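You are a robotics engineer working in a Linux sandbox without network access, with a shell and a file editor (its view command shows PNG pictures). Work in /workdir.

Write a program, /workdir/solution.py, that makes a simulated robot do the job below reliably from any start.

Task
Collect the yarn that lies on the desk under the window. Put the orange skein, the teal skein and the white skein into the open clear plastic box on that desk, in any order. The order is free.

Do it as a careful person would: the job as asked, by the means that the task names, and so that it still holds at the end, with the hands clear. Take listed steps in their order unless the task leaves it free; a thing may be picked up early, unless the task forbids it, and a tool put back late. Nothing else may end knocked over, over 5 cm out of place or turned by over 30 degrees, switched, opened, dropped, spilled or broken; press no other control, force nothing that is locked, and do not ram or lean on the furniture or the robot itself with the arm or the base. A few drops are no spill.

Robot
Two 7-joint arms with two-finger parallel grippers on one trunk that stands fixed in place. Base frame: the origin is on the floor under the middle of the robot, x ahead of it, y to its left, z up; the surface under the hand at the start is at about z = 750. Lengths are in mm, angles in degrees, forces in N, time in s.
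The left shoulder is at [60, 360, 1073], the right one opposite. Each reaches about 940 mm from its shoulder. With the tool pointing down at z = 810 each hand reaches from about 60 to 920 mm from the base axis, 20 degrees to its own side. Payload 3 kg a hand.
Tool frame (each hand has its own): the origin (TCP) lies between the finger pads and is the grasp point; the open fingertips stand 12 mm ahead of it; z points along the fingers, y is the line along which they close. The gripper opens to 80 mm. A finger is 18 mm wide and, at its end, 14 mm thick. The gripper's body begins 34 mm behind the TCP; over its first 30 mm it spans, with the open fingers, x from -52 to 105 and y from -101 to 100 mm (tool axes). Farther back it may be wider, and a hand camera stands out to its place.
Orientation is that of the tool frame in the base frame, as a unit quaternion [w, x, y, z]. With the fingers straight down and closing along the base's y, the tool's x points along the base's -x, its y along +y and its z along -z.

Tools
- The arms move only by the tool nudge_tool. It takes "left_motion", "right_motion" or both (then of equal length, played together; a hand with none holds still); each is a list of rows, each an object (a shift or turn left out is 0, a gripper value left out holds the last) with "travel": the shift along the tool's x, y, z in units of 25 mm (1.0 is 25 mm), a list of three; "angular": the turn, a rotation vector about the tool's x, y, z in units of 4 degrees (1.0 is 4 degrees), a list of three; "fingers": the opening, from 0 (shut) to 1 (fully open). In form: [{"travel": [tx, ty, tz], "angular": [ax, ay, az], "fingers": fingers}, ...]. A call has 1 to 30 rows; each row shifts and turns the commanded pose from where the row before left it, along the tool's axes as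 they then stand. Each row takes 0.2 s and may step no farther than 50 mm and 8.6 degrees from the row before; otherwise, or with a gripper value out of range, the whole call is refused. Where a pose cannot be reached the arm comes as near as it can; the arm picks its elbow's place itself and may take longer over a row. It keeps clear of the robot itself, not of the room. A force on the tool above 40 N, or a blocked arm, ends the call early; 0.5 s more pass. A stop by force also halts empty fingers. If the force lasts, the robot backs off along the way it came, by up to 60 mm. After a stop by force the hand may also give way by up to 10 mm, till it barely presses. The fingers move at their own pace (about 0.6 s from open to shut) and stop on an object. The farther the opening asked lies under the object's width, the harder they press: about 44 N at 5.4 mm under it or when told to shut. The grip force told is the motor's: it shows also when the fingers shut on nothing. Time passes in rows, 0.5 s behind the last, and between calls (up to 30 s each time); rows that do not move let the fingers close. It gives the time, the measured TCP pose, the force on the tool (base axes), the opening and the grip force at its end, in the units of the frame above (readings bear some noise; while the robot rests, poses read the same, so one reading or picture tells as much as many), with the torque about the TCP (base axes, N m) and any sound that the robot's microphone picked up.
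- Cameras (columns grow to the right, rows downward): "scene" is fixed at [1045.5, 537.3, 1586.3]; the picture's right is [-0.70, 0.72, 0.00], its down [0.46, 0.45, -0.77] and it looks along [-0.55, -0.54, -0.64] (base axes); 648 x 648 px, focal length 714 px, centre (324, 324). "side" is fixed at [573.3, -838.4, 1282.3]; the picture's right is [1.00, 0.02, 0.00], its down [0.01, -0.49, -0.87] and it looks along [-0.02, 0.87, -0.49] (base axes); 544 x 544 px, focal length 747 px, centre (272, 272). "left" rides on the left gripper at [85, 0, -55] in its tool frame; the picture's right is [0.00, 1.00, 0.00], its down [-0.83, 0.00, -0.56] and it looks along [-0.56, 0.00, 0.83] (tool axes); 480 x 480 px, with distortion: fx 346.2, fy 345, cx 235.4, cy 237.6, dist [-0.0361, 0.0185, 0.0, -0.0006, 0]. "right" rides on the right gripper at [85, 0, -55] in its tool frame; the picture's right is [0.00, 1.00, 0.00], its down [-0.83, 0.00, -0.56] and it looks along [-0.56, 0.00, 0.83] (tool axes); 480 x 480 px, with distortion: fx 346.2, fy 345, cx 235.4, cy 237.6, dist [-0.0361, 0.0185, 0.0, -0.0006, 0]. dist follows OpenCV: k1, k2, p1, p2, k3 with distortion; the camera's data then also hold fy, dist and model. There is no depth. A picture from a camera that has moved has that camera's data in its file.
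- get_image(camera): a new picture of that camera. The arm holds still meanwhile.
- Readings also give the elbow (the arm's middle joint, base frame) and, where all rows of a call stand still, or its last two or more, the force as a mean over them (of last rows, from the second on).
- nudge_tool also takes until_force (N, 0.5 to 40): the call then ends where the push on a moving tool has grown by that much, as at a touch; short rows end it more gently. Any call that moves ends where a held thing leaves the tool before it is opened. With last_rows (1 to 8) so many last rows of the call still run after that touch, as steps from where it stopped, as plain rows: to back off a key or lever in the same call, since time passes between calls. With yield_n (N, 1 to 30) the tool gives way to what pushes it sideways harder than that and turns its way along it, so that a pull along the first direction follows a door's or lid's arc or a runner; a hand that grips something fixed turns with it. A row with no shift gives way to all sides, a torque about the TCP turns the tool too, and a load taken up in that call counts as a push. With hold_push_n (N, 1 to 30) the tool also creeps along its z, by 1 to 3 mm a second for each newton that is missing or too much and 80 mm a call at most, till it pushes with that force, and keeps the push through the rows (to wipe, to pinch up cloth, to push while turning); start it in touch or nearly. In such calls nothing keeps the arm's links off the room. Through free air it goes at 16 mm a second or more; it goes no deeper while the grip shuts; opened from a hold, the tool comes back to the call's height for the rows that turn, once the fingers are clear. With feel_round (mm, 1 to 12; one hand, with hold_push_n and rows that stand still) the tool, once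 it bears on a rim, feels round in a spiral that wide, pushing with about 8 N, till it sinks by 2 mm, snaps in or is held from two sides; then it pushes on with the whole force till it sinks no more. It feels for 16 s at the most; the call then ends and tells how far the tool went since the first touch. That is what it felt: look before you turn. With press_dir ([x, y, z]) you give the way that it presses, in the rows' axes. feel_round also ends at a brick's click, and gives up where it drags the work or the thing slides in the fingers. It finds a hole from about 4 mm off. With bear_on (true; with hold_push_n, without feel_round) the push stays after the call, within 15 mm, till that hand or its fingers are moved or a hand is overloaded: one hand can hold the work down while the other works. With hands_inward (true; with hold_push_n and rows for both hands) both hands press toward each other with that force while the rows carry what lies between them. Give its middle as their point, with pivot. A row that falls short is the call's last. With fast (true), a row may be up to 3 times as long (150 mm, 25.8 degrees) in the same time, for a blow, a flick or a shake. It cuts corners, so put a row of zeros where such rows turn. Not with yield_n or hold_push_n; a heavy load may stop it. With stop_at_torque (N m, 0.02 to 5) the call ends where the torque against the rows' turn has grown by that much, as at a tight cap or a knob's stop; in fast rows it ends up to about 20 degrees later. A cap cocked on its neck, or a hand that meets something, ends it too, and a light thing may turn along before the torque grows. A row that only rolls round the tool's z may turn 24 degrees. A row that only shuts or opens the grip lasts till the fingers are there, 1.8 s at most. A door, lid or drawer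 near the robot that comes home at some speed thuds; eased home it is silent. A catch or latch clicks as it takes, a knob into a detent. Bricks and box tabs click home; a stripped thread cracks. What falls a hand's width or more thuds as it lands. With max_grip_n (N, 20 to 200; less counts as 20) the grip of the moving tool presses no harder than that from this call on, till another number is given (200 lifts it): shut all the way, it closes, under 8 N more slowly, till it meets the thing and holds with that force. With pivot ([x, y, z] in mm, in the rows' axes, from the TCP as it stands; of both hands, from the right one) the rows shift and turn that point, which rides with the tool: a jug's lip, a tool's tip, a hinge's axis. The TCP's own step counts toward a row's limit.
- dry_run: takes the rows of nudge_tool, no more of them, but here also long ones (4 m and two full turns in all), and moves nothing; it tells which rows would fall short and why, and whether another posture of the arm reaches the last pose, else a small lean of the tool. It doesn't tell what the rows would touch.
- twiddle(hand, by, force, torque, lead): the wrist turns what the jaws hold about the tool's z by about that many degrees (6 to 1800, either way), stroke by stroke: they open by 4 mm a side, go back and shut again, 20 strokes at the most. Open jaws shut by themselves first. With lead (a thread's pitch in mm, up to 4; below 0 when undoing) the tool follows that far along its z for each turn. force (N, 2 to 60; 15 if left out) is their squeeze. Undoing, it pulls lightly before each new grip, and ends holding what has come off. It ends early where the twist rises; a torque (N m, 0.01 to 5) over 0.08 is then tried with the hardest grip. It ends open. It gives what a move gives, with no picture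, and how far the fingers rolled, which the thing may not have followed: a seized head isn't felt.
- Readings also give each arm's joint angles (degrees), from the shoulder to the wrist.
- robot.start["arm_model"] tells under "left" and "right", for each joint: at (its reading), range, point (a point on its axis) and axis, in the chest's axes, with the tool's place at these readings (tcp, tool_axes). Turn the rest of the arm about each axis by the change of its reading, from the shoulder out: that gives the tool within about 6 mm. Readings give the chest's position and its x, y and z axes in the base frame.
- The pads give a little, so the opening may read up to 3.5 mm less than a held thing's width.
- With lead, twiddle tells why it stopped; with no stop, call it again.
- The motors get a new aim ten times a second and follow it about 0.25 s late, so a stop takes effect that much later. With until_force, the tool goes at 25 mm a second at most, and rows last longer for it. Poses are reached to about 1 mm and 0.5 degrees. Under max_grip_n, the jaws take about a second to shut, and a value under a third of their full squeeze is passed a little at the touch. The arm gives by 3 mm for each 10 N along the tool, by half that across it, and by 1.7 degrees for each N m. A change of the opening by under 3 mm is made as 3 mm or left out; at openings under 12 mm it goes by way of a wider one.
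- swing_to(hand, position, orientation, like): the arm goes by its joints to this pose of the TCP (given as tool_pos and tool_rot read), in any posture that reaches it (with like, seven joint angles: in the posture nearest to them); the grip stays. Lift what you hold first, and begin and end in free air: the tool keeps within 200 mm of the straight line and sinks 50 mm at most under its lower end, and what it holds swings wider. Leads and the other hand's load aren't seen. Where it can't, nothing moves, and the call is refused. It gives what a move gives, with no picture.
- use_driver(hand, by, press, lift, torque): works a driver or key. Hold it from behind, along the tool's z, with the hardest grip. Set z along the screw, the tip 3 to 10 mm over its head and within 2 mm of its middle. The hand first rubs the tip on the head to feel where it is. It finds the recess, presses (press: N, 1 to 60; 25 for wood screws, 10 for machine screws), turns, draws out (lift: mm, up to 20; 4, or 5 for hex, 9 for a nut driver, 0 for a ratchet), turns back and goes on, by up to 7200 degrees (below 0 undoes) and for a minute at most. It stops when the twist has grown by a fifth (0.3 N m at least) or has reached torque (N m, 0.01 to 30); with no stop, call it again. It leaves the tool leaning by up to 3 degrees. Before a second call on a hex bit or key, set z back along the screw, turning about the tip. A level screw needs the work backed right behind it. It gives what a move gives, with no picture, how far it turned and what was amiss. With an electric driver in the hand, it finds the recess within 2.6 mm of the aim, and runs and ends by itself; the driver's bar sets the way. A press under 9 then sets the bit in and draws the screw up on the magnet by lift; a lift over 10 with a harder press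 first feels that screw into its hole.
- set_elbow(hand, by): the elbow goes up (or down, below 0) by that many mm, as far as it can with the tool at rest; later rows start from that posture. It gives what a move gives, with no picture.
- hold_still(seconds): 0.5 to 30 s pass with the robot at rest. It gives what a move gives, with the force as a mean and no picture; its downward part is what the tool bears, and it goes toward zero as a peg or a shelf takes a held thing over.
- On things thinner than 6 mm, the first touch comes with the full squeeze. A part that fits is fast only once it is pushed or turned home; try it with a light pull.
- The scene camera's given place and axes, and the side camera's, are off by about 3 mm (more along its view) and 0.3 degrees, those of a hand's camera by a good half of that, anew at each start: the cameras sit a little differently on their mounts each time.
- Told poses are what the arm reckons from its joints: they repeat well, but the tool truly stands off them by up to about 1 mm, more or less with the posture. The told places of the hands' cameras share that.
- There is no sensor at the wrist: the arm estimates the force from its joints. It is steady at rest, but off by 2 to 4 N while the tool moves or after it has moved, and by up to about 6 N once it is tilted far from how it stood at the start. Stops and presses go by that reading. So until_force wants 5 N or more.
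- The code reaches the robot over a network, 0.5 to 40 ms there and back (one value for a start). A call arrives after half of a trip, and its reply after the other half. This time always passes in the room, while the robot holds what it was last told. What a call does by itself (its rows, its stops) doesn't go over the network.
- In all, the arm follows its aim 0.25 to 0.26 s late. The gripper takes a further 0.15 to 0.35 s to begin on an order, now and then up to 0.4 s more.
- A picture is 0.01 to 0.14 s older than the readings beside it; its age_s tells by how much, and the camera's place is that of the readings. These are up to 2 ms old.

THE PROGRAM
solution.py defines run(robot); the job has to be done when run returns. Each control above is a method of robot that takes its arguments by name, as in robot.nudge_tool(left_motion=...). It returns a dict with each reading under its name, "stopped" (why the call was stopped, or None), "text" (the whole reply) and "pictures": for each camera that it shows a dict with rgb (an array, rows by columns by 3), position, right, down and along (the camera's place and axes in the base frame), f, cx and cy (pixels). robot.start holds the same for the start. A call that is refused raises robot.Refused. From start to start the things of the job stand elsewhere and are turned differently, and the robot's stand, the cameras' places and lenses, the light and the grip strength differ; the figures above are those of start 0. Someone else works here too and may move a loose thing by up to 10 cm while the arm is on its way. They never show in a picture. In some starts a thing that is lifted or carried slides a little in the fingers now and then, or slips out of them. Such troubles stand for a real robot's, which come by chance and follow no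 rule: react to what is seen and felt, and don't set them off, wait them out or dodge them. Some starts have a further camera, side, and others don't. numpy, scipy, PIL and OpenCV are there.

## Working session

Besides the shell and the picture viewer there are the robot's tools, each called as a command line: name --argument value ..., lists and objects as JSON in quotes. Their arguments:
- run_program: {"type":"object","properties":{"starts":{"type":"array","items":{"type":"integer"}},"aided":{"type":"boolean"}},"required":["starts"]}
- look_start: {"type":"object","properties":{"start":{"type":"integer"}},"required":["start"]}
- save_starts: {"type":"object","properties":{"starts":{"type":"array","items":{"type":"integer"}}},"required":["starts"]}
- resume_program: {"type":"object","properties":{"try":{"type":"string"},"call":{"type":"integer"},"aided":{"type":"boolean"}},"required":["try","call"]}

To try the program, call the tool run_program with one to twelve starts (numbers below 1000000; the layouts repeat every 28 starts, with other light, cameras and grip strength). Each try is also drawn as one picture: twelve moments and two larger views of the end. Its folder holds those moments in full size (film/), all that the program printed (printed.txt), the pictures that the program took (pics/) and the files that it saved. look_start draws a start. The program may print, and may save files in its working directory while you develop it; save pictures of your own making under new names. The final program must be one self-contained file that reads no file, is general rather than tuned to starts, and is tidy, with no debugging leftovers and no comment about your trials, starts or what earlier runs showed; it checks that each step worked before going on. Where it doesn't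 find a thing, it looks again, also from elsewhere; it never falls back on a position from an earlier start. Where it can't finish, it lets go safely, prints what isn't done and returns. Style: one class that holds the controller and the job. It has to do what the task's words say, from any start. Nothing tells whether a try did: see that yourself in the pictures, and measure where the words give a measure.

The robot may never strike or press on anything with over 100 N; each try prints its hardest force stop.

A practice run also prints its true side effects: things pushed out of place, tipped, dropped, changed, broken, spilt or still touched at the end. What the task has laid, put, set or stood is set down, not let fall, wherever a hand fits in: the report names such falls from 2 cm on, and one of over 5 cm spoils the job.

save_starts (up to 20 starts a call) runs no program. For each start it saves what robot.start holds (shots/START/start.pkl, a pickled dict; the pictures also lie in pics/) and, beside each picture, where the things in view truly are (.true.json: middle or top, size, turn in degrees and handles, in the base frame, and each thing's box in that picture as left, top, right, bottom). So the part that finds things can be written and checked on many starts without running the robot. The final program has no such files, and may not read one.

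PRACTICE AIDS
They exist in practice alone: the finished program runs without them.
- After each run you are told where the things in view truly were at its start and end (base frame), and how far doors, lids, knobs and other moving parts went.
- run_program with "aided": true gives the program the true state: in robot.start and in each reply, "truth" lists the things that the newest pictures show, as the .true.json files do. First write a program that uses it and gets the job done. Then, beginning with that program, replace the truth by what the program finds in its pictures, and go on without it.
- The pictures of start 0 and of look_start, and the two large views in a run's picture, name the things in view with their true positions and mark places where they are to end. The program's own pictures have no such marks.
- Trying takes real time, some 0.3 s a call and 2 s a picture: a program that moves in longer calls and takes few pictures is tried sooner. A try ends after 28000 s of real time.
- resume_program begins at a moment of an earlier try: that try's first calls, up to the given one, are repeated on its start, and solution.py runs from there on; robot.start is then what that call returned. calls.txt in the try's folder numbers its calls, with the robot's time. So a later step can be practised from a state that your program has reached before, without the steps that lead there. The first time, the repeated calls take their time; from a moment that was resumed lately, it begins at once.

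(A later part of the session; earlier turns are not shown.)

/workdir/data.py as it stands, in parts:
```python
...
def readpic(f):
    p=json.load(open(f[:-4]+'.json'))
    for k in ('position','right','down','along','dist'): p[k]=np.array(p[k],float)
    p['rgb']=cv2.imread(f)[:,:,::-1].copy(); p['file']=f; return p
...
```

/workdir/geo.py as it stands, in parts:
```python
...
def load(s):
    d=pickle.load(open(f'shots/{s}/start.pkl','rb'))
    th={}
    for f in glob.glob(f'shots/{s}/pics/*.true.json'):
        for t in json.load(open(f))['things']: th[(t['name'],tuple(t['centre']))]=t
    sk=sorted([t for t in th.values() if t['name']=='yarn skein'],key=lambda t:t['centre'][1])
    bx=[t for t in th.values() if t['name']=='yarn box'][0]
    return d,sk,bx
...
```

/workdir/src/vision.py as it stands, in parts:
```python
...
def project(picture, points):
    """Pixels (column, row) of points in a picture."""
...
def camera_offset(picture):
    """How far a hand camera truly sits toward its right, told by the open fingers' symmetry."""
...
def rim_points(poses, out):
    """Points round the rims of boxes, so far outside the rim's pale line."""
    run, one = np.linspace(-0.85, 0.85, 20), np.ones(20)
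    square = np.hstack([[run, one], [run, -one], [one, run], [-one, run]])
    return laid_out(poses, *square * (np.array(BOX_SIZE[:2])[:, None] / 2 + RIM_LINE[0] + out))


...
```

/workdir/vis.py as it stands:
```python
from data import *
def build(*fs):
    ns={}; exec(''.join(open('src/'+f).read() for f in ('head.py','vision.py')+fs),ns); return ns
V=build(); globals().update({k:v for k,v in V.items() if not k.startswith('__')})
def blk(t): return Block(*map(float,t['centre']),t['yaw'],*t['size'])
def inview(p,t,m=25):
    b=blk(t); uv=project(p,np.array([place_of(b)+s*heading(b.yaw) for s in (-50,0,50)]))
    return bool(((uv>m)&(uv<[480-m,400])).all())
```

```bash
cd /workdir && grep -n -E '^>> (shift|push|drag|survey)|box [01]' runs/024_start113/log.txt | cut -c1-210 | head -40
```

```text
7:   box 0.52 B(638.7,297.6,830,169.0)
10:   box 0.50 B(616.6,321.4,830,79.5)
13:   box 0.59 B(639.4,299.4,830,168.8)
16:   box 0.52 B(617.0,321.4,830,79.3)
19:>> survey box B(617.0,321.4,830,79.3) {teal:B(634.2,-109.0,788,171.0), orange:B(707.5,46.5,788,30.5), white:B(593.5,-210.7,788,-2.7)} fix {screen:B(968.3,127.8,1010,78.1), binders:B(755.9,-477.4,785,83.3)}
20:>> shift ((left,orange,B(707.5,46.5,788,30.5),0,0),B(648.8,301.2,792,-100.7))
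46:   box 0.24 B(498.3,-330.3,830,81.9)
59:   box 0.53 B(616.0,328.6,830,80.3)
62:>> survey box B(616.0,328.6,830,80.3) {orange:B(647.7,300.0,792,79.5), teal:B(634.0,-109.5,788,170.5), white:B(591.3,-206.3,788,-2.2)} fix {screen:B(954.3,68.0,1010,78.5), binders:B(755.1,-478.4,785,82.9)}
63:>> push ((left,orange,(581.6,311.3,802.0,-99.7,0.0),(643.5,300.7,802.0,-99.7,0.0),22))
68:   box 0.25 B(497.9,-330.1,830,81.9)
81:   box 0.47 B(637.3,302.3,830,169.1)
84:   box 0.51 B(639.0,302.7,830,169.3)
87:   box 0.60 B(618.0,328.0,830,80.0)
90:>> survey box B(618.0,328.0,830,80.0) {orange:B(647.7,299.5,792,79.3), teal:B(634.3,-109.0,788,170.5), white:B(591.0,-206.0,788,-2.5)} fix {screen:B(954.3,67.8,1010,78.1), binders:B(754.5,-477.4,785,82.9)}
91:>> push ((left,orange,(584.3,325.9,802.0,-100.0,0.0),(648.2,314.6,802.0,-100.0,0.0),22))
96:   box 0.69 B(645.4,302.4,830,168.7)
104:   box 0.56 B(616.7,327.4,830,80.5)
107:>> survey box B(616.7,327.4,830,80.5) {orange:B(647.7,299.5,792,79.2), teal:B(634.3,-109.5,788,170.5), white:B(591.2,-206.0,788,-2.3)} fix {screen:B(955.8,81.1,1010,78.6), binders:B(757.5,-481.4,785,81.9)}
108:>> shift ((left,white,B(591.2,-206.0,788,-2.3),0,0),B(648.9,307.8,866,-99.5))
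126:   box 0.25 B(498.0,-330.0,830,81.9)
138:   box 0.55 B(639.6,301.0,830,169.1)
164:>> survey box B(639.6,301.0,830,169.1) {teal:B(634.5,-108.7,788,170.5), white:B(649.2,309.5,866,80.5)} fix {screen:B(957.3,67.8,1010,78.1), binders:B(755.2,-478.0,785,82.9)}
165:>> shift ((left,teal,B(634.5,-108.7,788,-9.5),0,0),B(655.2,308.2,866,-10.9))
184:   box 0.25 B(498.0,-330.0,830,81.9)
203:   box 0.58 B(618.3,327.4,830,80.1)
229:>> survey box B(618.3,327.4,830,80.1) {teal:B(637.0,-106.5,788,170.8), white:B(652.5,304.5,866,81.2)} fix {screen:B(954.2,67.6,1010,77.8), binders:B(757.0,-480.2,785,81.9)}
230:>> push ((left,white,(587.7,322.9,877.0,-99.9,0.0),(647.7,312.4,877.0,-99.9,0.0),22))
235:   box 0.25 B(498.0,-330.3,830,81.9)
250:   box 0.54 B(616.3,328.0,830,80.6)
253:>> survey box B(616.3,328.0,830,80.6) {teal:B(637.0,-107.5,788,-9.5), orange:B(675.0,294.0,792,79.8), white:B(710.5,294.3,866,80.6)} fix {screen:B(955.8,67.8,1010,78.1), binders:B(756.3,-478.3,785,82.9)}
254:>> shift ((left,teal,B(637.0,-107.5,788,-9.5),0,0),B(579.5,319.9,792,-99.4))
272:   box 0.62 B(644.4,302.7,830,168.5)
285:   box 0.57 B(607.3,331.3,830,79.0)
311:>> survey box B(607.3,331.3,830,79.0) {teal:B(568.0,319.0,792,81.5), white:B(656.5,308.7,866,80.7)} fix {screen:B(954.2,67.6,1010,77.8), binders:B(755.6,-478.8,785,82.6)}
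318:   box 0.54 B(628.7,303.7,830,169.5)
345:>> survey box B(628.7,303.7,830,169.5) {teal:B(568.0,319.0,792,81.5), white:B(655.0,305.7,866,80.5)} fix {screen:B(954.3,67.8,1010,78.1), binders:B(756.0,-480.3,785,81.9)}
352:   box 0.62 B(607.6,332.0,830,79.6)
355:   box 0.55 B(607.3,328.6,830,80.0)
381:>> survey box B(607.3,328.6,830,80.0) {teal:B(568.0,318.5,792,81.5), white:B(656.5,308.2,866,80.5)} fix {screen:B(956.8,81.2,1010,78.9), binders:B(757.5,-481.4,785,81.9)}
```

View /workdir/runs/024_start113/film.png

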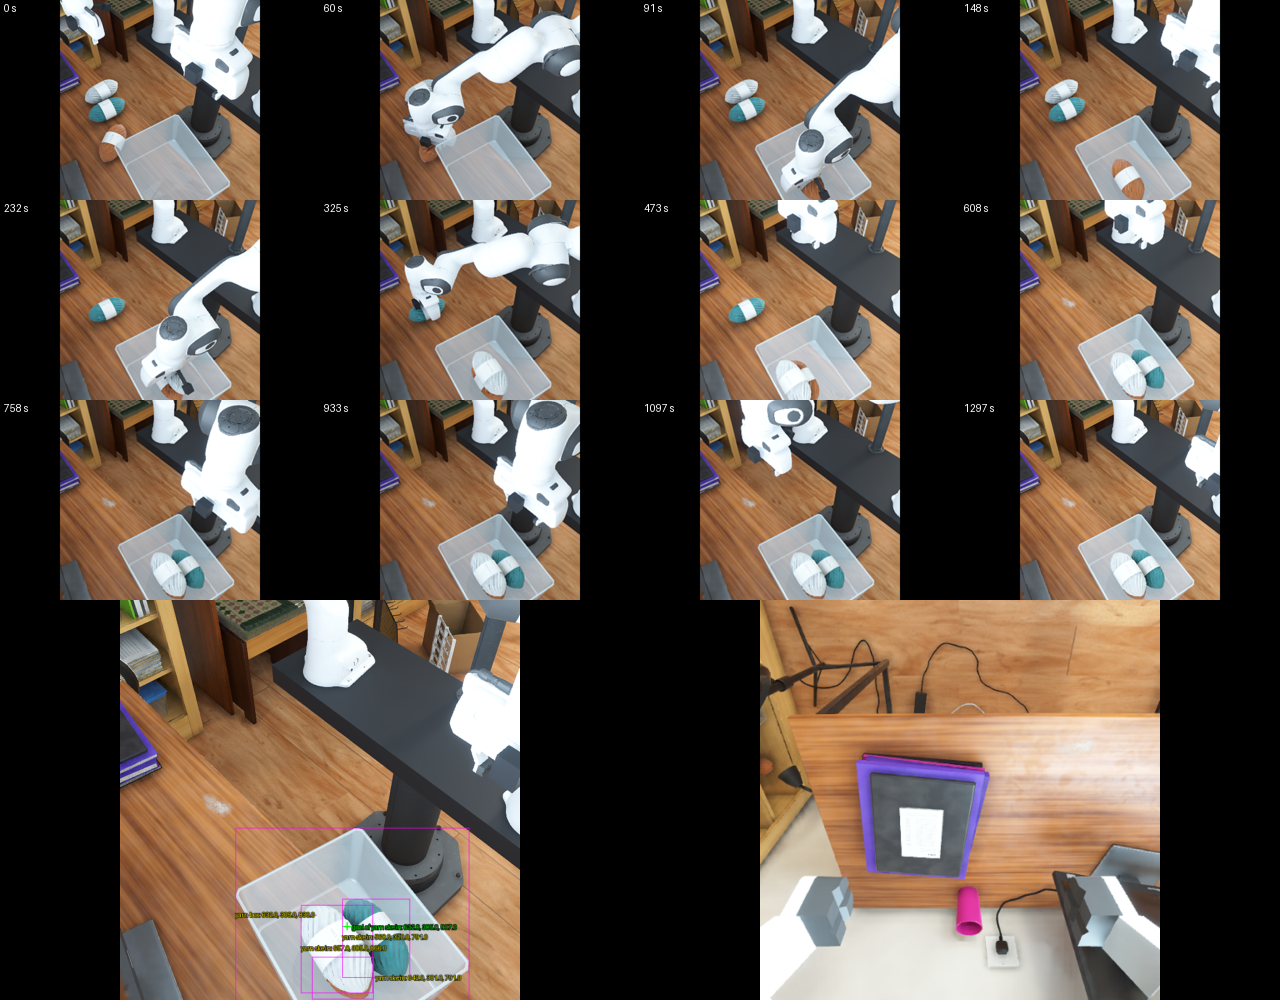

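```bash
cd /workdir && sed -n 1,19p runs/024_start113/log.txt | cut -c1-150; ls runs/024_start113/pics | head -20; cat mp.py; grep -h -E '^   box' runs/024_start1{19,20,25,27,28,31,32}/log.txt | awk '{print $2}' | tr '\n' ' '
```

```text
2 t=3.8 survey/look_from/travel/move right [471, -270, 1220] F=[1, 0, 1] w=80.1/0.1 
4 pic right survey/look_from/look cpu=0.8
5 t=7.0 survey/look_from/travel/move left [480, 90, 1220] F=[1, 0, -1] w=80.1/0.0 
7 pic left survey/look_from/look cpu=0.8
8 t=10.3 survey/locate_box/look_from/travel/move left [479, 310, 1240] F=[0, -1, -1] w=80.1/0.2 
10 pic left survey/locate_box/look_from/look cpu=0.9
   box 0.52 B(638.7,297.6,830,169.0)
11 t=13.4 survey/locate_box/look_from/travel/move left [570, 297, 1160] F=[1, 0, 0] w=80.1/0.0 
13 pic left survey/locate_box/look_from/look cpu=1.4
   box 0.50 B(616.6,321.4,830,79.5)
14 t=17.1 survey/locate_box/look_from/travel/move left [480, 461, 1240] F=[0, 0, 0] w=80.1/0.1 
16 pic left survey/locate_box/look_from/look cpu=1.9
   box 0.59 B(639.4,299.4,830,168.8)
17 t=21.0 survey/locate_box/look_from/travel/move left [570, 300, 1160] F=[0, 0, 0] w=80.1/0.1 
19 pic left survey/locate_box/look_from/look cpu=2.5
   box 0.52 B(617.0,321.4,830,79.3)
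   cand 0.73t(634,-109,788) 0.63o(708,46,788) 0.62t(631,-104,788) 0.62w(594,-211,788) 0.59o(710,40,788) 0.51o(706,44,788) 0.51w(592,-206,788) 0.35t(59
   cand 0.73t(634,-109,788) 0.63o(708,46,788) 0.62t(631,-104,788) 0.62w(594,-211,788) 0.59o(710,40,788) 0.51o(706,44,788) 0.51w(592,-206,788) 0.35t(59
>> survey box B(617.0,321.4,830,79.3) {teal:B(634.2,-109.0,788,171.0), orange:B(707.5,46.5,788,30.5), white:B(593.5,-210.7,788,-2.7)} fix {screen:B(96
000_left.json
000_left.png
000_right.json
000_right.png
000_scene.json
000_scene.png
000_side.json
000_side.png
004_right.json
004_right.png
008_left.json
008_left.png
011_left.json
011_left.png
015_left.json
015_left.png
018_left.json
018_left.png
022_left.json
022_left.png
import sys,cv2,numpy as np,glob
def mp(files,out,sz=400,cols=4):
    ims=[]
    for f in files:
        im=cv2.resize(cv2.imread(f),(sz,sz),interpolation=cv2.INTER_AREA); cv2.putText(im,f.split('/')[-1][:-4],(5,18),0,.55,(0,255,255),2); ims.append(im)
    while len(ims)%cols: ims.append(np.zeros_like(ims[0]))
    cv2.imwrite(out,np.vstack([np.hstack(ims[i:i+cols]) for i in range(0,len(ims),cols)]))
if __name__=='__main__': mp(sys.argv[4:],sys.argv[1],int(sys.argv[2]),int(sys.argv[3]))
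0.84 0.94 0.48 0.94 0.70 0.93 0.72 0.94 0.77 0.94 0.97 0.98 0.95 0.68 0.96 0.86 0.95 0.81 0.94 0.79 0.94 0.77 0.95 0.71 0.94 0.73 0.94 0.79 0.84 0.49 0.80 0.51 0.85 0.60 0.83 0.43 0.84 0.75 0.84 0.60 0.82 0.83 0.93 0.73 0.93 0.74 0.94 0.78 0.94 0.76 0.93 0.76 0.94 0.80 0.93 0.93 0.81 0.94 0.93 0.92 0.96 0.94 0.96 0.83 0.90 0.86 0.89 0.87 0.89 0.92 0.89 0.89 0.89 0.88 0.89 0.92 0.90 0.90 0.89 0.86 0.92 0.92 0.28 0.92 0.25 0.92 0.54 0.92 0.31 0.92 0.30 0.93 0.37 0.94 0.39 0.94 0.81 0.89 0.90 0.54 0.87 0.29 0.87 0.25 0.87 0.79 0.88 0.28 0.88 0.28 0.88 0.27 0.91 0.27 0.89 
```

```bash
cd /workdir && P=runs/024_start113/pics; python mp.py m.png 480 2 $P/011_left.png $P/015_left.png $P/018_left.png $P/022_left.png; cat $P/015_left.json; cat data.py; cat ev.py | head -60
```

```text
{"position": [484.1, 298.0, 1214.2], "right": [0.0006, 1.0, -0.0023], "down": [0.8227, 0.0008, 0.5684], "along": [0.5684, -0.0022, -0.8227], "f": 346.2, "cx": 235.4, "cy": 237.6, "fy": 345.0, "dist": [-0.0361, 0.0185, 0.0, -0.0006, 0], "model": "radial", "age_s": 0.026}import glob,pickle,json,os,cv2,numpy as np
def readpic(f):
    p=json.load(open(f[:-4]+'.json'))
    for k in ('position','right','down','along','dist'): p[k]=np.array(p[k],float)
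    p['rgb']=cv2.imread(f)[:,:,::-1].copy(); p['file']=f; return p
def runpics(pattern):
    out=[]
    for t in sorted(glob.glob(pattern+'/truth.pkl')):
        d=os.path.dirname(t)
        fs=[f for f in sorted(glob.glob(d+'/pics/*.png')) if '/000_' not in f]; es=pickle.load(open(t,'rb'))
        if len(fs)!=len(es): print('mismatch',d,len(fs),len(es))
        for e,f in zip(es,fs):
            if f.endswith(e['cam']+'.png'):
                p=readpic(f); p['truth']=e['truth']; p['chain']=e['chain']; p['cam']=e['cam']; out.append(p)
    return out
def startpics(ns):
    out=[]
    for n in ns:
        d=pickle.load(open(f'shots/{n}/start.pkl','rb')); th={}
        for f in glob.glob(f'shots/{n}/pics/*.true.json'):
            for t in json.load(open(f))['things']: th[(t['name'],tuple(t['centre']))]=t
        for c in ('left','right'):
            p=dict(d['pictures'][c]); p['truth']=list(th.values()); p['file']=f'shots/{n}/pics/000_{c}.png'; p['cam']=c; p['chain']=['start']; out.append(p)
    return out
def things(p,n): return [t for t in p['truth'] if t['name']==n]
import sys,time,pickle
from vis import *
from multiprocessing import Pool
def hazy(p,T,box):
    if not box: return False
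    c=p['position']; r=False
    for s in (-40,0,40):
        q=place_of(T)+s*heading(T.yaw); line=c+(q-c)*np.linspace(0,1,200)[:,None]
        r|=clearance(line,walls_of(box,8))<5
    return r
def work(p):
    bx=things(p,'yarn box'); box=blk(bx[0]) if bx else None
    t0=time.time(); d=list(skeins_in(p,box)); t1=time.time()
    b=box_in(p) if p['cam']=='left' and p['position'][2]>1150 else None
    return [(m,c,tuple(s)) for m,c,s in d],b and (b[0],tuple(b[1])),t1-t0,time.time()-t1
def report(ps,rs):
    G={}; fp=[]; BX=[]
    for p,(d,b,t1,t2) in zip(ps,rs):
        d=[(m,c,Block(*s)) for m,c,s in d]; ts=things(p,'yarn skein'); bx=things(p,'yarn box'); box=blk(bx[0]) if bx else None
        kind='close' if p['position'][2]<1000 else 'hover' if p['position'][2]<1100 else 'far'
        for t in ts:
            T=blk(t)
            if not inview(p,t,5) or (kind!='far' and abs(project(p,place_of(T))[0]-236)>100) or T.z>900 or hazy(p,T,box): continue
            near=[x for x in d if apart(x[2],T)<25 and abs(x[2].z-T.z)<20]
            k=kind+('_in' if box and lies_in(T,box) else '')
            if not near: G.setdefault(k,[]).append((0,np.nan,np.nan,np.nan,'?',p['file'],t['centre'])); continue
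            m,c,s=max(near); u,v,_=local(place_of(s),T)
            G.setdefault(k,[]).append((m,u,v,wrap(s.yaw-T.yaw,180),c,p['file'],t['centre']))
        for m,c,s in d:
            if not any(apart(s,blk(t))<25 and abs(s.z-blk(t).z)<20 for t in ts):
                rel=min([apart(s,blk(t)) for t in ts]+[999]); fp.append((round(m,2),c,np.round(s[:4]).astype(int).tolist(),int(rel),p['file']))
        if b and box:
            s=Block(*b[1]); uv=project(p,rim_points(np.array([[box.x,box.y,910,box.yaw]]),0)[0]); fr=((uv>0)&(uv<480)).all(1).mean()
            BX.append((b[0],s.x-box.x,s.y-box.y,wrap(s.yaw-box.yaw,180),fr,p['file']))
    for k,g in G.items():
        a=np.array([x[:4] for x in g],float); print(k,len(g),'merit',np.round(np.percentile(a[:,0],[0,5,50]),2),'|err| 50/95/max',np.round(np.nanpercentile(abs(a[:,1:]),[50,95,100],axis=0).T,1).tolist())
        for x in sorted(g,key=lambda x:x[0])[:3]+sorted([x for x in g if abs(x[2])>4 or abs(x[3])>4],key=lambda x:-abs(x[2]))[:3]: print('    ',np.round(x[:4],2),*x[4:])
    print('FP far from any'); [print('    ',*x) for x in sorted([x for x in fp if x[3]>90],reverse=True)[:5]]
    print('FP near'); [print('    ',*x) for x in sorted([x for x in fp if x[3]<=90],reverse=True)[:4]]
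    a=np.array([x[:5] for x in BX]); ok=(abs(a[:,1:3])<8).all(1)&(abs(a[:,3])<3)
    print('box',len(a),ok.sum(),'merit ok',np.round(np.percentile(a[ok,0],[0,5,50]),2),'mean',np.round(a[ok,1:4].mean(0),1),'sd',np.round(a[ok,1:4].std(0),1),'max',np.round(abs(a[ok,1:4]).max(0),1))
    for x in sorted([x for x,o in zip(BX,ok) if not o],reverse=True)[:6]: print('    ',np.round(x[:5],2),x[5])
    print('time',np.round(np.mean([r[2] for r in rs]),2),np.round(np.max([r[3] for r in rs]),2))
if __name__=='__main__':
    ps=[p for a in sys.argv[1:] for p in (startpics(range(*map(int,a.split('-')))) if a[0].isdigit() else runpics(a)) if 'sight_box' not in p['chain']]
    rs=Pool(2).map(work,ps); pickle.dump(rs,open('v/rs.pkl','wb')); report(ps,rs)
```

View /workdir/m.png

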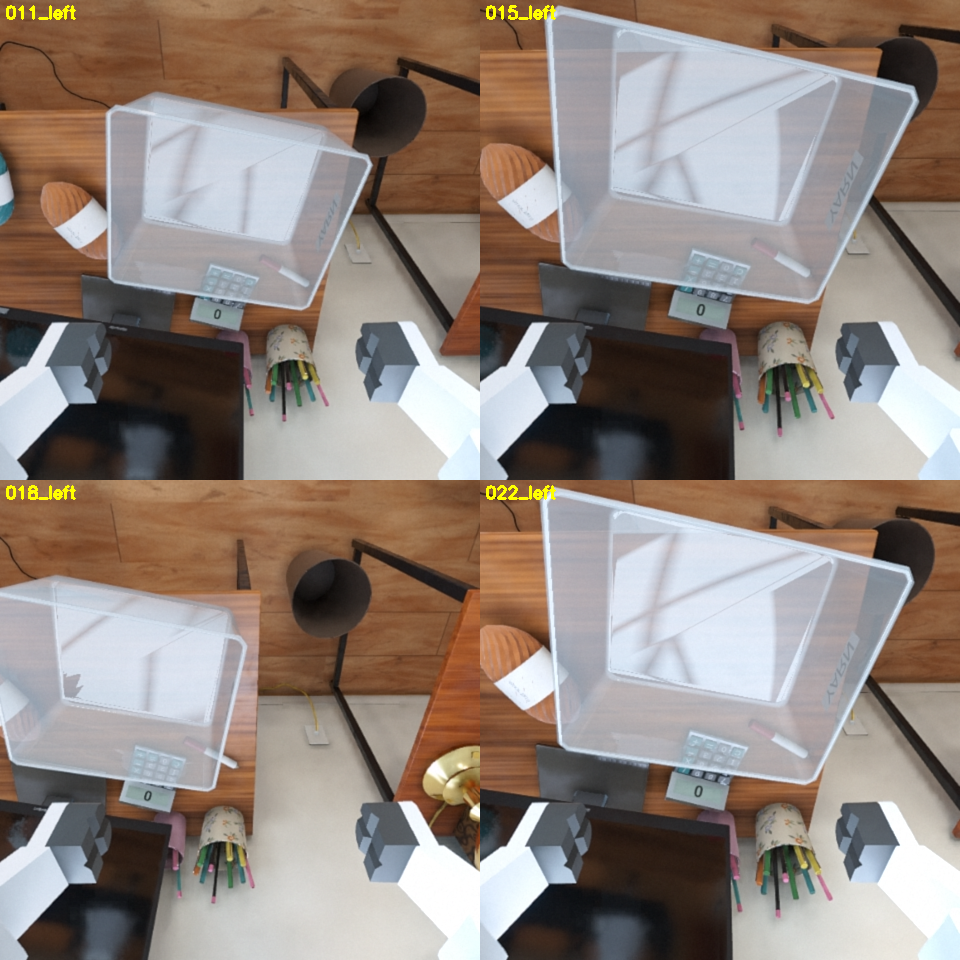

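```bash
cd /workdir && cat vis.py; cat > ov.py <<'EOF'
import sys
from vis import *
from data import readpic
def ov(f,poses,off=0,k=2):
    p=readpic(f); p['position']=p['position']+off*p['right']
    im=cv2.resize(p['rgb'][:,:,::-1],None,fx=k,fy=k,interpolation=cv2.INTER_CUBIC)
    for pose,col in zip(poses,((0,0,255),(0,200,0),(255,0,0))):
        for u,v in project(p,rim_points(np.array([pose]),0)[0]):
            if np.isfinite(u): cv2.circle(im,(int((u+.5)*k),int((v+.5)*k)),2,col,-1)
    return im
if __name__=='__main__':
    P='runs/024_start113/pics/'
    p0=readpic(P+'000_left.png'); off=camera_offset(p0); print(off, p0['f'],p0['cx'],p0['cy'],p0['dist'])
    cv2.imwrite('m.png',np.hstack([ov(P+f,[(642,297,907,168.3)],off,k=1.5) for f in ('011_left.png','015_left.png')]))
EOF
python ov.py; python - <<'EOF'
import json,glob
for n in (1,29):
    for f in glob.glob(f'/workdir/shots/{n}/pics/*.true.json'):
        for t in json.load(open(f))['things']:
            if t['name']=='yarn box': print(n,t)
    
EOF
```

```text
from data import *
def build(*fs):
    ns={}; exec(''.join(open('src/'+f).read() for f in ('head.py','vision.py')+fs),ns); return ns
V=build(); globals().update({k:v for k,v in V.items() if not k.startswith('__')})
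def blk(t): return Block(*map(float,t['centre']),t['yaw'],*t['size'])
def inview(p,t,m=25):
    b=blk(t); uv=project(p,np.array([place_of(b)+s*heading(b.yaw) for s in (-50,0,50)]))
    return bool(((uv>m)&(uv<[480-m,400])).all())
0.7221259387637204 346.2 235.4 237.6 [-0.0361  0.0185  0.     -0.0006  0.    ]
1 {'name': 'yarn box', 'centre': [642.0, 297.0, 830.0], 'size': [248.0, 298.0, 160.0], 'yaw': 168.0, 'tilt': 0, 'foot_top_z': [750.0, 910.0], 'box': [313, 237, 506, 394]}
1 {'name': 'yarn box', 'centre': [642.0, 297.0, 830.0], 'size': [248.0, 298.0, 160.0], 'yaw': 168.0, 'tilt': 0, 'foot_top_z': [750.0, 910.0], 'box': [219, 78, 464, 317]}
1 {'name': 'yarn box', 'centre': [642.0, 297.0, 830.0], 'size': [248.0, 298.0, 160.0], 'yaw': 168.0, 'tilt': 0, 'foot_top_z': [750.0, 910.0]}
1 {'name': 'yarn box', 'centre': [642.0, 297.0, 830.0], 'size': [248.0, 298.0, 160.0], 'yaw': 168.0, 'tilt': 0, 'foot_top_z': [750.0, 910.0], 'box': [124, 1, 482, 310]}
29 {'name': 'yarn box', 'centre': [642.0, 297.0, 830.0], 'size': [248.0, 298.0, 160.0], 'yaw': 168.0, 'tilt': 0, 'foot_top_z': [750.0, 910.0], 'box': [307, 242, 532, 387]}
29 {'name': 'yarn box', 'centre': [642.0, 297.0, 830.0], 'size': [248.0, 298.0, 160.0], 'yaw': 168.0, 'tilt': 0, 'foot_top_z': [750.0, 910.0], 'box': [210, 184, 418, 382]}
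29 {'name': 'yarn box', 'centre': [642.0, 297.0, 830.0], 'size': [248.0, 298.0, 160.0], 'yaw': 168.0, 'tilt': 0, 'foot_top_z': [750.0, 910.0]}
29 {'name': 'yarn box', 'centre': [642.0, 297.0, 830.0], 'size': [248.0, 298.0, 160.0], 'yaw': 168.0, 'tilt': 0, 'foot_top_z': [750.0, 910.0], 'box': [114, 57, 459, 324]}
```

View /workdir/m.png

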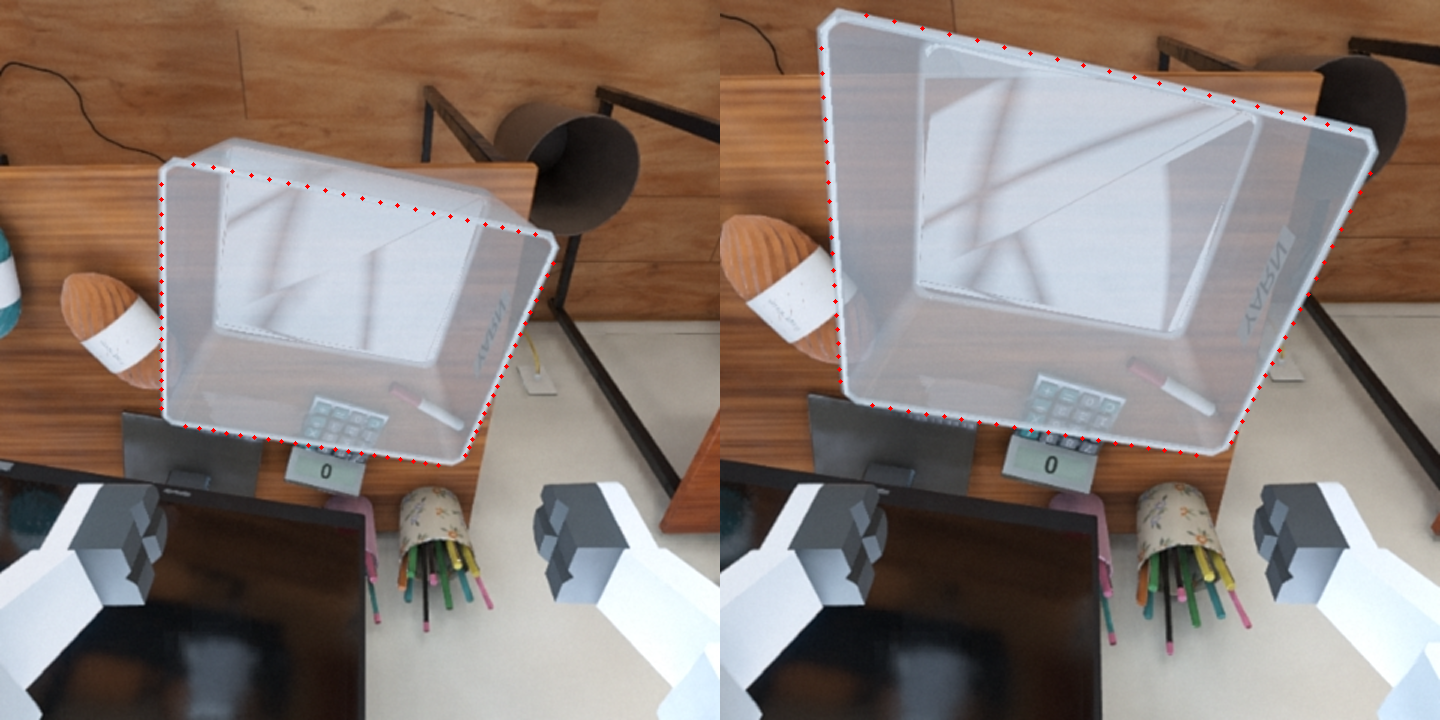

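```bash
cd /workdir && sed -n 164,200p runs/024_start113/log.txt | grep -v -E 'cand|pic ' | cut -c1-190; echo ...; sed -n 254,282p runs/024_start113/log.txt | grep -v -E 'cand|pic ' | cut -c1-190
```

```text
>> survey box B(639.6,301.0,830,169.1) {teal:B(634.5,-108.7,788,170.5), white:B(649.2,309.5,866,80.5)} fix {screen:B(957.3,67.8,1010,78.1), binders:B(755.2,-478.0,785,82.9)}
>> shift ((left,teal,B(634.5,-108.7,788,-9.5),0,0),B(655.2,308.2,866,-10.9))
160 t=301.7 shift/pick/approach/rest/travel/move right [440, -401, 1220] F=[1, 0, 0] w=80.1/0.1 
161 t=306.4 shift/pick/approach/travel/move left [634, -109, 1002] F=[0, 1, -1] w=79.4/0.1 
>> aim (left,teal,B(631.3,-106.4,788,-9.2),0,0)
164 t=308.3 shift/pick/travel/move left [632, -107, 1000] F=[0, 1, 0] w=79.4/0.1 
165 t=314.8 shift/pick/lower/move left [631, -107, 894] F=[0, 1, 0] w=79.4/0.0 
166 t=316.4 shift/pick/lower/move left [631, -107, 877] F=[0, 1, 0] w=79.4/0.1 
167 t=317.1 shift/pick/lower/move left [632, -106, 879] F=[0, 2, 0] w=79.4/0.0 
>> aim (left,teal,B(628.8,-105.7,788,-9.2),0,0)
170 t=319.1 shift/pick/move left [629, -106, 879] F=[0, 0, 0] w=79.4/0.2 
171 t=324.6 shift/pick/lower/move left [629, -105, 794] F=[0, 0, 0] w=79.4/0.0 
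172 t=326.3 shift/pick/set_fingers left [629, -106, 796] F=[0, 1, 6] w=38.1/42.1 
174 t=329.8 shift/pick/rise/move left [629, -105, 908] F=[0, 0, -2] w=38.1/41.8 
175 t=330.5 shift/pick/rise/move left [630, -106, 910] F=[-1, 0, -2] w=38.1/42.3 
176 t=332.3 shift/pick/rise/move left [629, -106, 1065] F=[0, 0, -2] w=38.1/42.3 
177 t=335.8 shift/travel/move left [655, 309, 1067] F=[0, -1, -1] w=38.1/42.3 
   box 0.25 B(498.0,-330.0,830,81.9)
179 t=342.8 shift/lower/move left [655, 308, 961] F=[1, 1, -1] w=38.1/41.7 
180 t=345.8 shift/lower/move left [655, 308, 934] F=[-2, 1, 12] w=38.5/42.4 stopped in row 12 (left hand): the force on the tool changed by as much as was asked; the commanded pose now l
181 t=346.9 shift/lower/move left [655, 308, 933] F=[-5, -4, 18] w=39.5/41.4 stopped in row 3 (left hand): the force on the tool changed by as much as was asked; the commanded pose now li
183 t=350.0 free_hands/travel/rise/move left [653, 309, 1062] F=[1, 0, 0] w=38.1/43.4 
184 t=350.7 free_hands/travel/rise/move left [654, 308, 1064] F=[1, 1, -1] w=38.1/43.3 
185 t=354.5 free_hands/travel/move left [630, -106, 1066] F=[-1, 0, -2] w=38.1/42.7 
186 t=361.0 free_hands/lower/move left [630, -106, 961] F=[1, 0, 0] w=38.1/43.1 
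187 t=367.6 free_hands/lower/move left [630, -105, 856] F=[1, 0, -1] w=38.1/43.1 
188 t=372.4 free_hands/lower/move left [631, -105, 789] F=[0, 1, 0] w=38.1/42.8 stopped in row 21 (left hand): the force on the tool changed by as much as was asked; the commanded pose now l
189 t=373.7 free_hands/set_fingers left [630, -104, 789] F=[1, 1, 0] w=80.1/0.1 
190 t=375.2 free_hands/rise/move left [630, -104, 910] F=[0, 0, -1] w=80.1/0.1 
191 t=376.5 free_hands/rise/move left [630, -105, 1000] F=[0, 1, 0] w=80.1/0.0 
192 t=378.3 survey/look_from/travel/move right [455, -256, 1220] F=[-1, -2, 1] w=80.1/0.0 
195 t=382.5 survey/look_from/travel/move left [466, 104, 1219] F=[0, 0, -1] w=80.1/0.1 
...
>> shift ((left,teal,B(637.0,-107.5,788,-9.5),0,0),B(579.5,319.9,792,-99.4))
247 t=484.4 shift/pick/approach/rest/travel/move right [440, -400, 1220] F=[0, 1, 0] w=80.1/0.1 
248 t=488.3 shift/pick/approach/travel/move left [638, -107, 1002] F=[1, 0, 1] w=80.1/0.1 
>> aim (left,teal,B(633.7,-104.2,788,-8.7),0,0)
251 t=490.2 shift/pick/travel/move left [634, -104, 1000] F=[1, 1, -1] w=80.1/0.2 
252 t=496.7 shift/pick/lower/move left [634, -104, 895] F=[-1, 1, 0] w=80.1/0.0 
253 t=498.2 shift/pick/lower/move left [634, -104, 878] F=[0, 0, 0] w=80.1/0.0 
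>> aim (left,teal,B(631.7,-103.5,788,-9.0),0,0)
256 t=500.1 shift/pick/move left [631, -104, 877] F=[0, 1, -1] w=80.1/0.2 
257 t=505.4 shift/pick/lower/move left [632, -103, 794] F=[0, 0, 0] w=80.1/0.0 
258 t=507.3 shift/pick/set_fingers left [632, -104, 795] F=[-3, 1, 4] w=39.2/38.4 
260 t=511.4 shift/pick/rise/move left [632, -103, 908] F=[-1, 0, -2] w=38.1/42.5 
261 t=513.3 shift/pick/rise/move left [632, -103, 1066] F=[-1, 1, -1] w=38.1/43.1 
262 t=517.0 shift/travel/move left [580, 319, 1063] F=[0, 0, -1] w=38.1/43.1 
263 t=517.7 shift/travel/move left [579, 320, 1065] F=[1, 0, -1] w=38.1/43.2 
   box 0.62 B(644.4,302.7,830,168.5)
265 t=524.8 shift/lower/move left [580, 320, 960] F=[0, 1, 0] w=38.1/42.6 
266 t=530.6 shift/lower/move left [579, 320, 875] F=[0, 0, -1] w=38.1/42.3 stopped in row 27 (left hand): the force on the tool changed by as much as was asked; the commanded pose now l
267 t=531.6 shift/lower/move left [578, 320, 875] F=[-1, 1, 0] w=38.1/42.6 stopped in row 2 (left hand): the force on the tool changed by as much as was asked; the commanded pose now li
268 t=533.0 shift/set_fingers left [580, 320, 875] F=[0, 1, -1] w=79.8/0.0 
269 t=533.9 shift/rise/move left [579, 320, 909] F=[0, 0, -1] w=80.1/0.0 
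270 t=535.2 shift/rise/move left [579, 319, 1000] F=[-1, -1, -1] w=80.1/0.1 
272 t=538.3 survey/look_from/travel/move right [470, -270, 1220] F=[-1, -1, 2] w=80.1/0.1 
275 t=542.9 survey/look_from/travel/move left [480, 89, 1219] F=[0, 0, -1] w=80.1/0.1 
```

```bash
cd /workdir && grep -n -E '^>> (shift|push|drag|survey)|left the|touch|force' runs/024_start127/log.txt | sed -e 's/ fix .*//' | cut -c1-210 | head -50
```

```text
13:>> survey box B(670.3,339.0,830,180.0) {teal:B(699.5,-60.0,788,0.5), white:B(713.5,-154.5,788,-4.5), orange:B(625.0,76.0,788,41.5)}
14:>> shift ((left,orange,B(625.0,76.0,788,41.5),-15,0),B(694.0,374.0,792,0.0))
33:32 t=67.7 shift/lower/move left [679, 374, 798] F=[1, 0, 1] w=43.4/23.0 stopped in row 18 (left hand): the force on the tool changed by as much as was asked; the commanded pose now l
46:>> survey box B(670.3,339.0,830,179.9) {teal:B(699.5,-60.0,788,0.5), orange:B(697.0,373.8,792,0.0), white:B(713.2,-154.5,788,-4.5)}
47:>> push ((left,orange,(696.9,306.8,802.0,-0.1,0.0),(697.0,371.8,802.0,-0.1,0.0),22))
70:>> survey box B(670.3,339.0,830,179.9) {teal:B(699.5,-60.0,788,0.2), orange:B(698.5,442.5,792,-1.0), white:B(713.5,-154.5,788,-3.9)}
71:>> push ((right,teal,(699.7,-105.8,831.0,90.2,35.0),(699.5,-72.8,831.0,90.2,35.0),0.0))
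93:>> survey box B(670.3,338.9,830,179.9) {teal:B(698.7,-33.5,788,-0.2), orange:B(698.5,442.5,792,-0.5), white:B(714.0,-155.0,788,-3.7)}
94:>> shift ((left,teal,B(698.7,-33.5,788,-0.2),0,0),B(684.2,303.9,792,-0.1))
114:108 t=231.3 shift/lower/move left [686, 306, 798] F=[-2, 2, 2] w=43.1/24.2 stopped in row 20 (left hand): the force on the tool changed by as much as was asked; the commanded pose now l
127:>> survey box B(670.3,339.3,830,179.9) {orange:B(698.8,443.0,792,-0.8), teal:B(685.1,304.7,792,-0.1), white:B(714.0,-154.7,788,-3.7)}
128:>> push ((left,teal,(685.2,371.7,802.0,-0.1,0.0),(685.1,306.3,802.0,-0.1,0.0),22))
135:127 t=269.0 push/lower/move left [686, 370, 835] F=[1, 1, 2] w=0.0/20.9 stopped in row 21 (left hand): the force on the tool changed by as much as was asked; the commanded pose now l
136:128 t=270.1 push/lower/move left [685, 370, 835] F=[1, 2, 3] w=0.0/20.4 stopped in row 3 (left hand): the force on the tool changed by as much as was asked; the commanded pose now li
149:>> survey box B(669.7,339.3,830,180.0) {orange:B(698.3,442.7,792,-0.5), teal:B(633.8,358.5,792,-0.3), white:B(713.8,-155.0,788,-4.5)}
150:>> shift ((right,white,B(713.8,-155.0,788,-4.5),0,0),B(670.3,-130.0,788,0.0))
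170:161 t=341.0 shift/lower/move right [671, -129, 794] F=[-2, -1, -1] w=43.4/22.2 stopped in row 20 (right hand): the force on the tool changed by as much as was asked; the commanded pose now 
183:>> survey box B(670.3,338.9,830,179.9) {teal:B(633.8,358.5,792,-0.2), orange:B(698.5,442.5,792,-0.7), white:B(669.2,-129.3,788,0.0)}
184:>> shift ((left,white,B(669.2,-129.3,788,0.0),0,0),B(684.3,358.9,866,-0.1))
200:191 t=397.7 shift/travel/move left [669, 54, 1066] F=[2, 0, 2] w=0.0/10.9 stopped in row 7 (left hand): the held thing left the tool; the commanded pose is now the measured one
211:>> survey box B(670.0,339.3,830,179.9) {teal:B(633.7,358.5,792,-0.2), orange:B(698.5,442.5,792,-0.7), white:B(668.5,22.0,788,0.0)}
212:>> shift ((left,white,B(668.5,22.0,788,0.0),0,0),B(684.0,359.3,866,-0.1))
230:221 t=463.8 shift/lower/move left [685, 358, 904] F=[0, 1, 1] w=42.8/23.2 stopped in row 18 (left hand): the force on the tool changed by as much as was asked; the commanded pose now l
231:222 t=464.8 shift/lower/move left [686, 358, 903] F=[0, 2, 0] w=42.8/22.7 stopped in row 3 (left hand): the force on the tool changed by as much as was asked; the commanded pose now li
267:>> survey box B(670.3,339.0,830,-0.1) {orange:B(699.2,443.0,792,-0.7), white:B(686.8,357.8,866,-0.2)}
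300:>> survey box B(670.3,338.7,830,180.0) {orange:B(699.3,443.0,792,-1.0), white:B(683.5,354.0,866,0.5)}
333:>> survey box B(670.3,339.3,830,179.8) {orange:B(699.3,442.5,792,-0.7), white:B(687.0,357.8,866,0.0)}
367:>> survey box B(669.4,338.7,830,0.1) {orange:B(699.0,443.0,792,-0.7), white:B(686.8,357.5,866,-0.2)}
400:>> survey box B(670.0,338.9,830,0.2) {orange:B(699.0,442.7,792,-0.8), white:B(683.7,355.0,866,0.8)}
410:>> survey box B(669.7,339.3,830,0.1) {orange:B(698.5,442.5,792,-0.8), white:B(686.0,358.0,866,-0.8), teal:B(634.0,359.0,792,0.0)}
```

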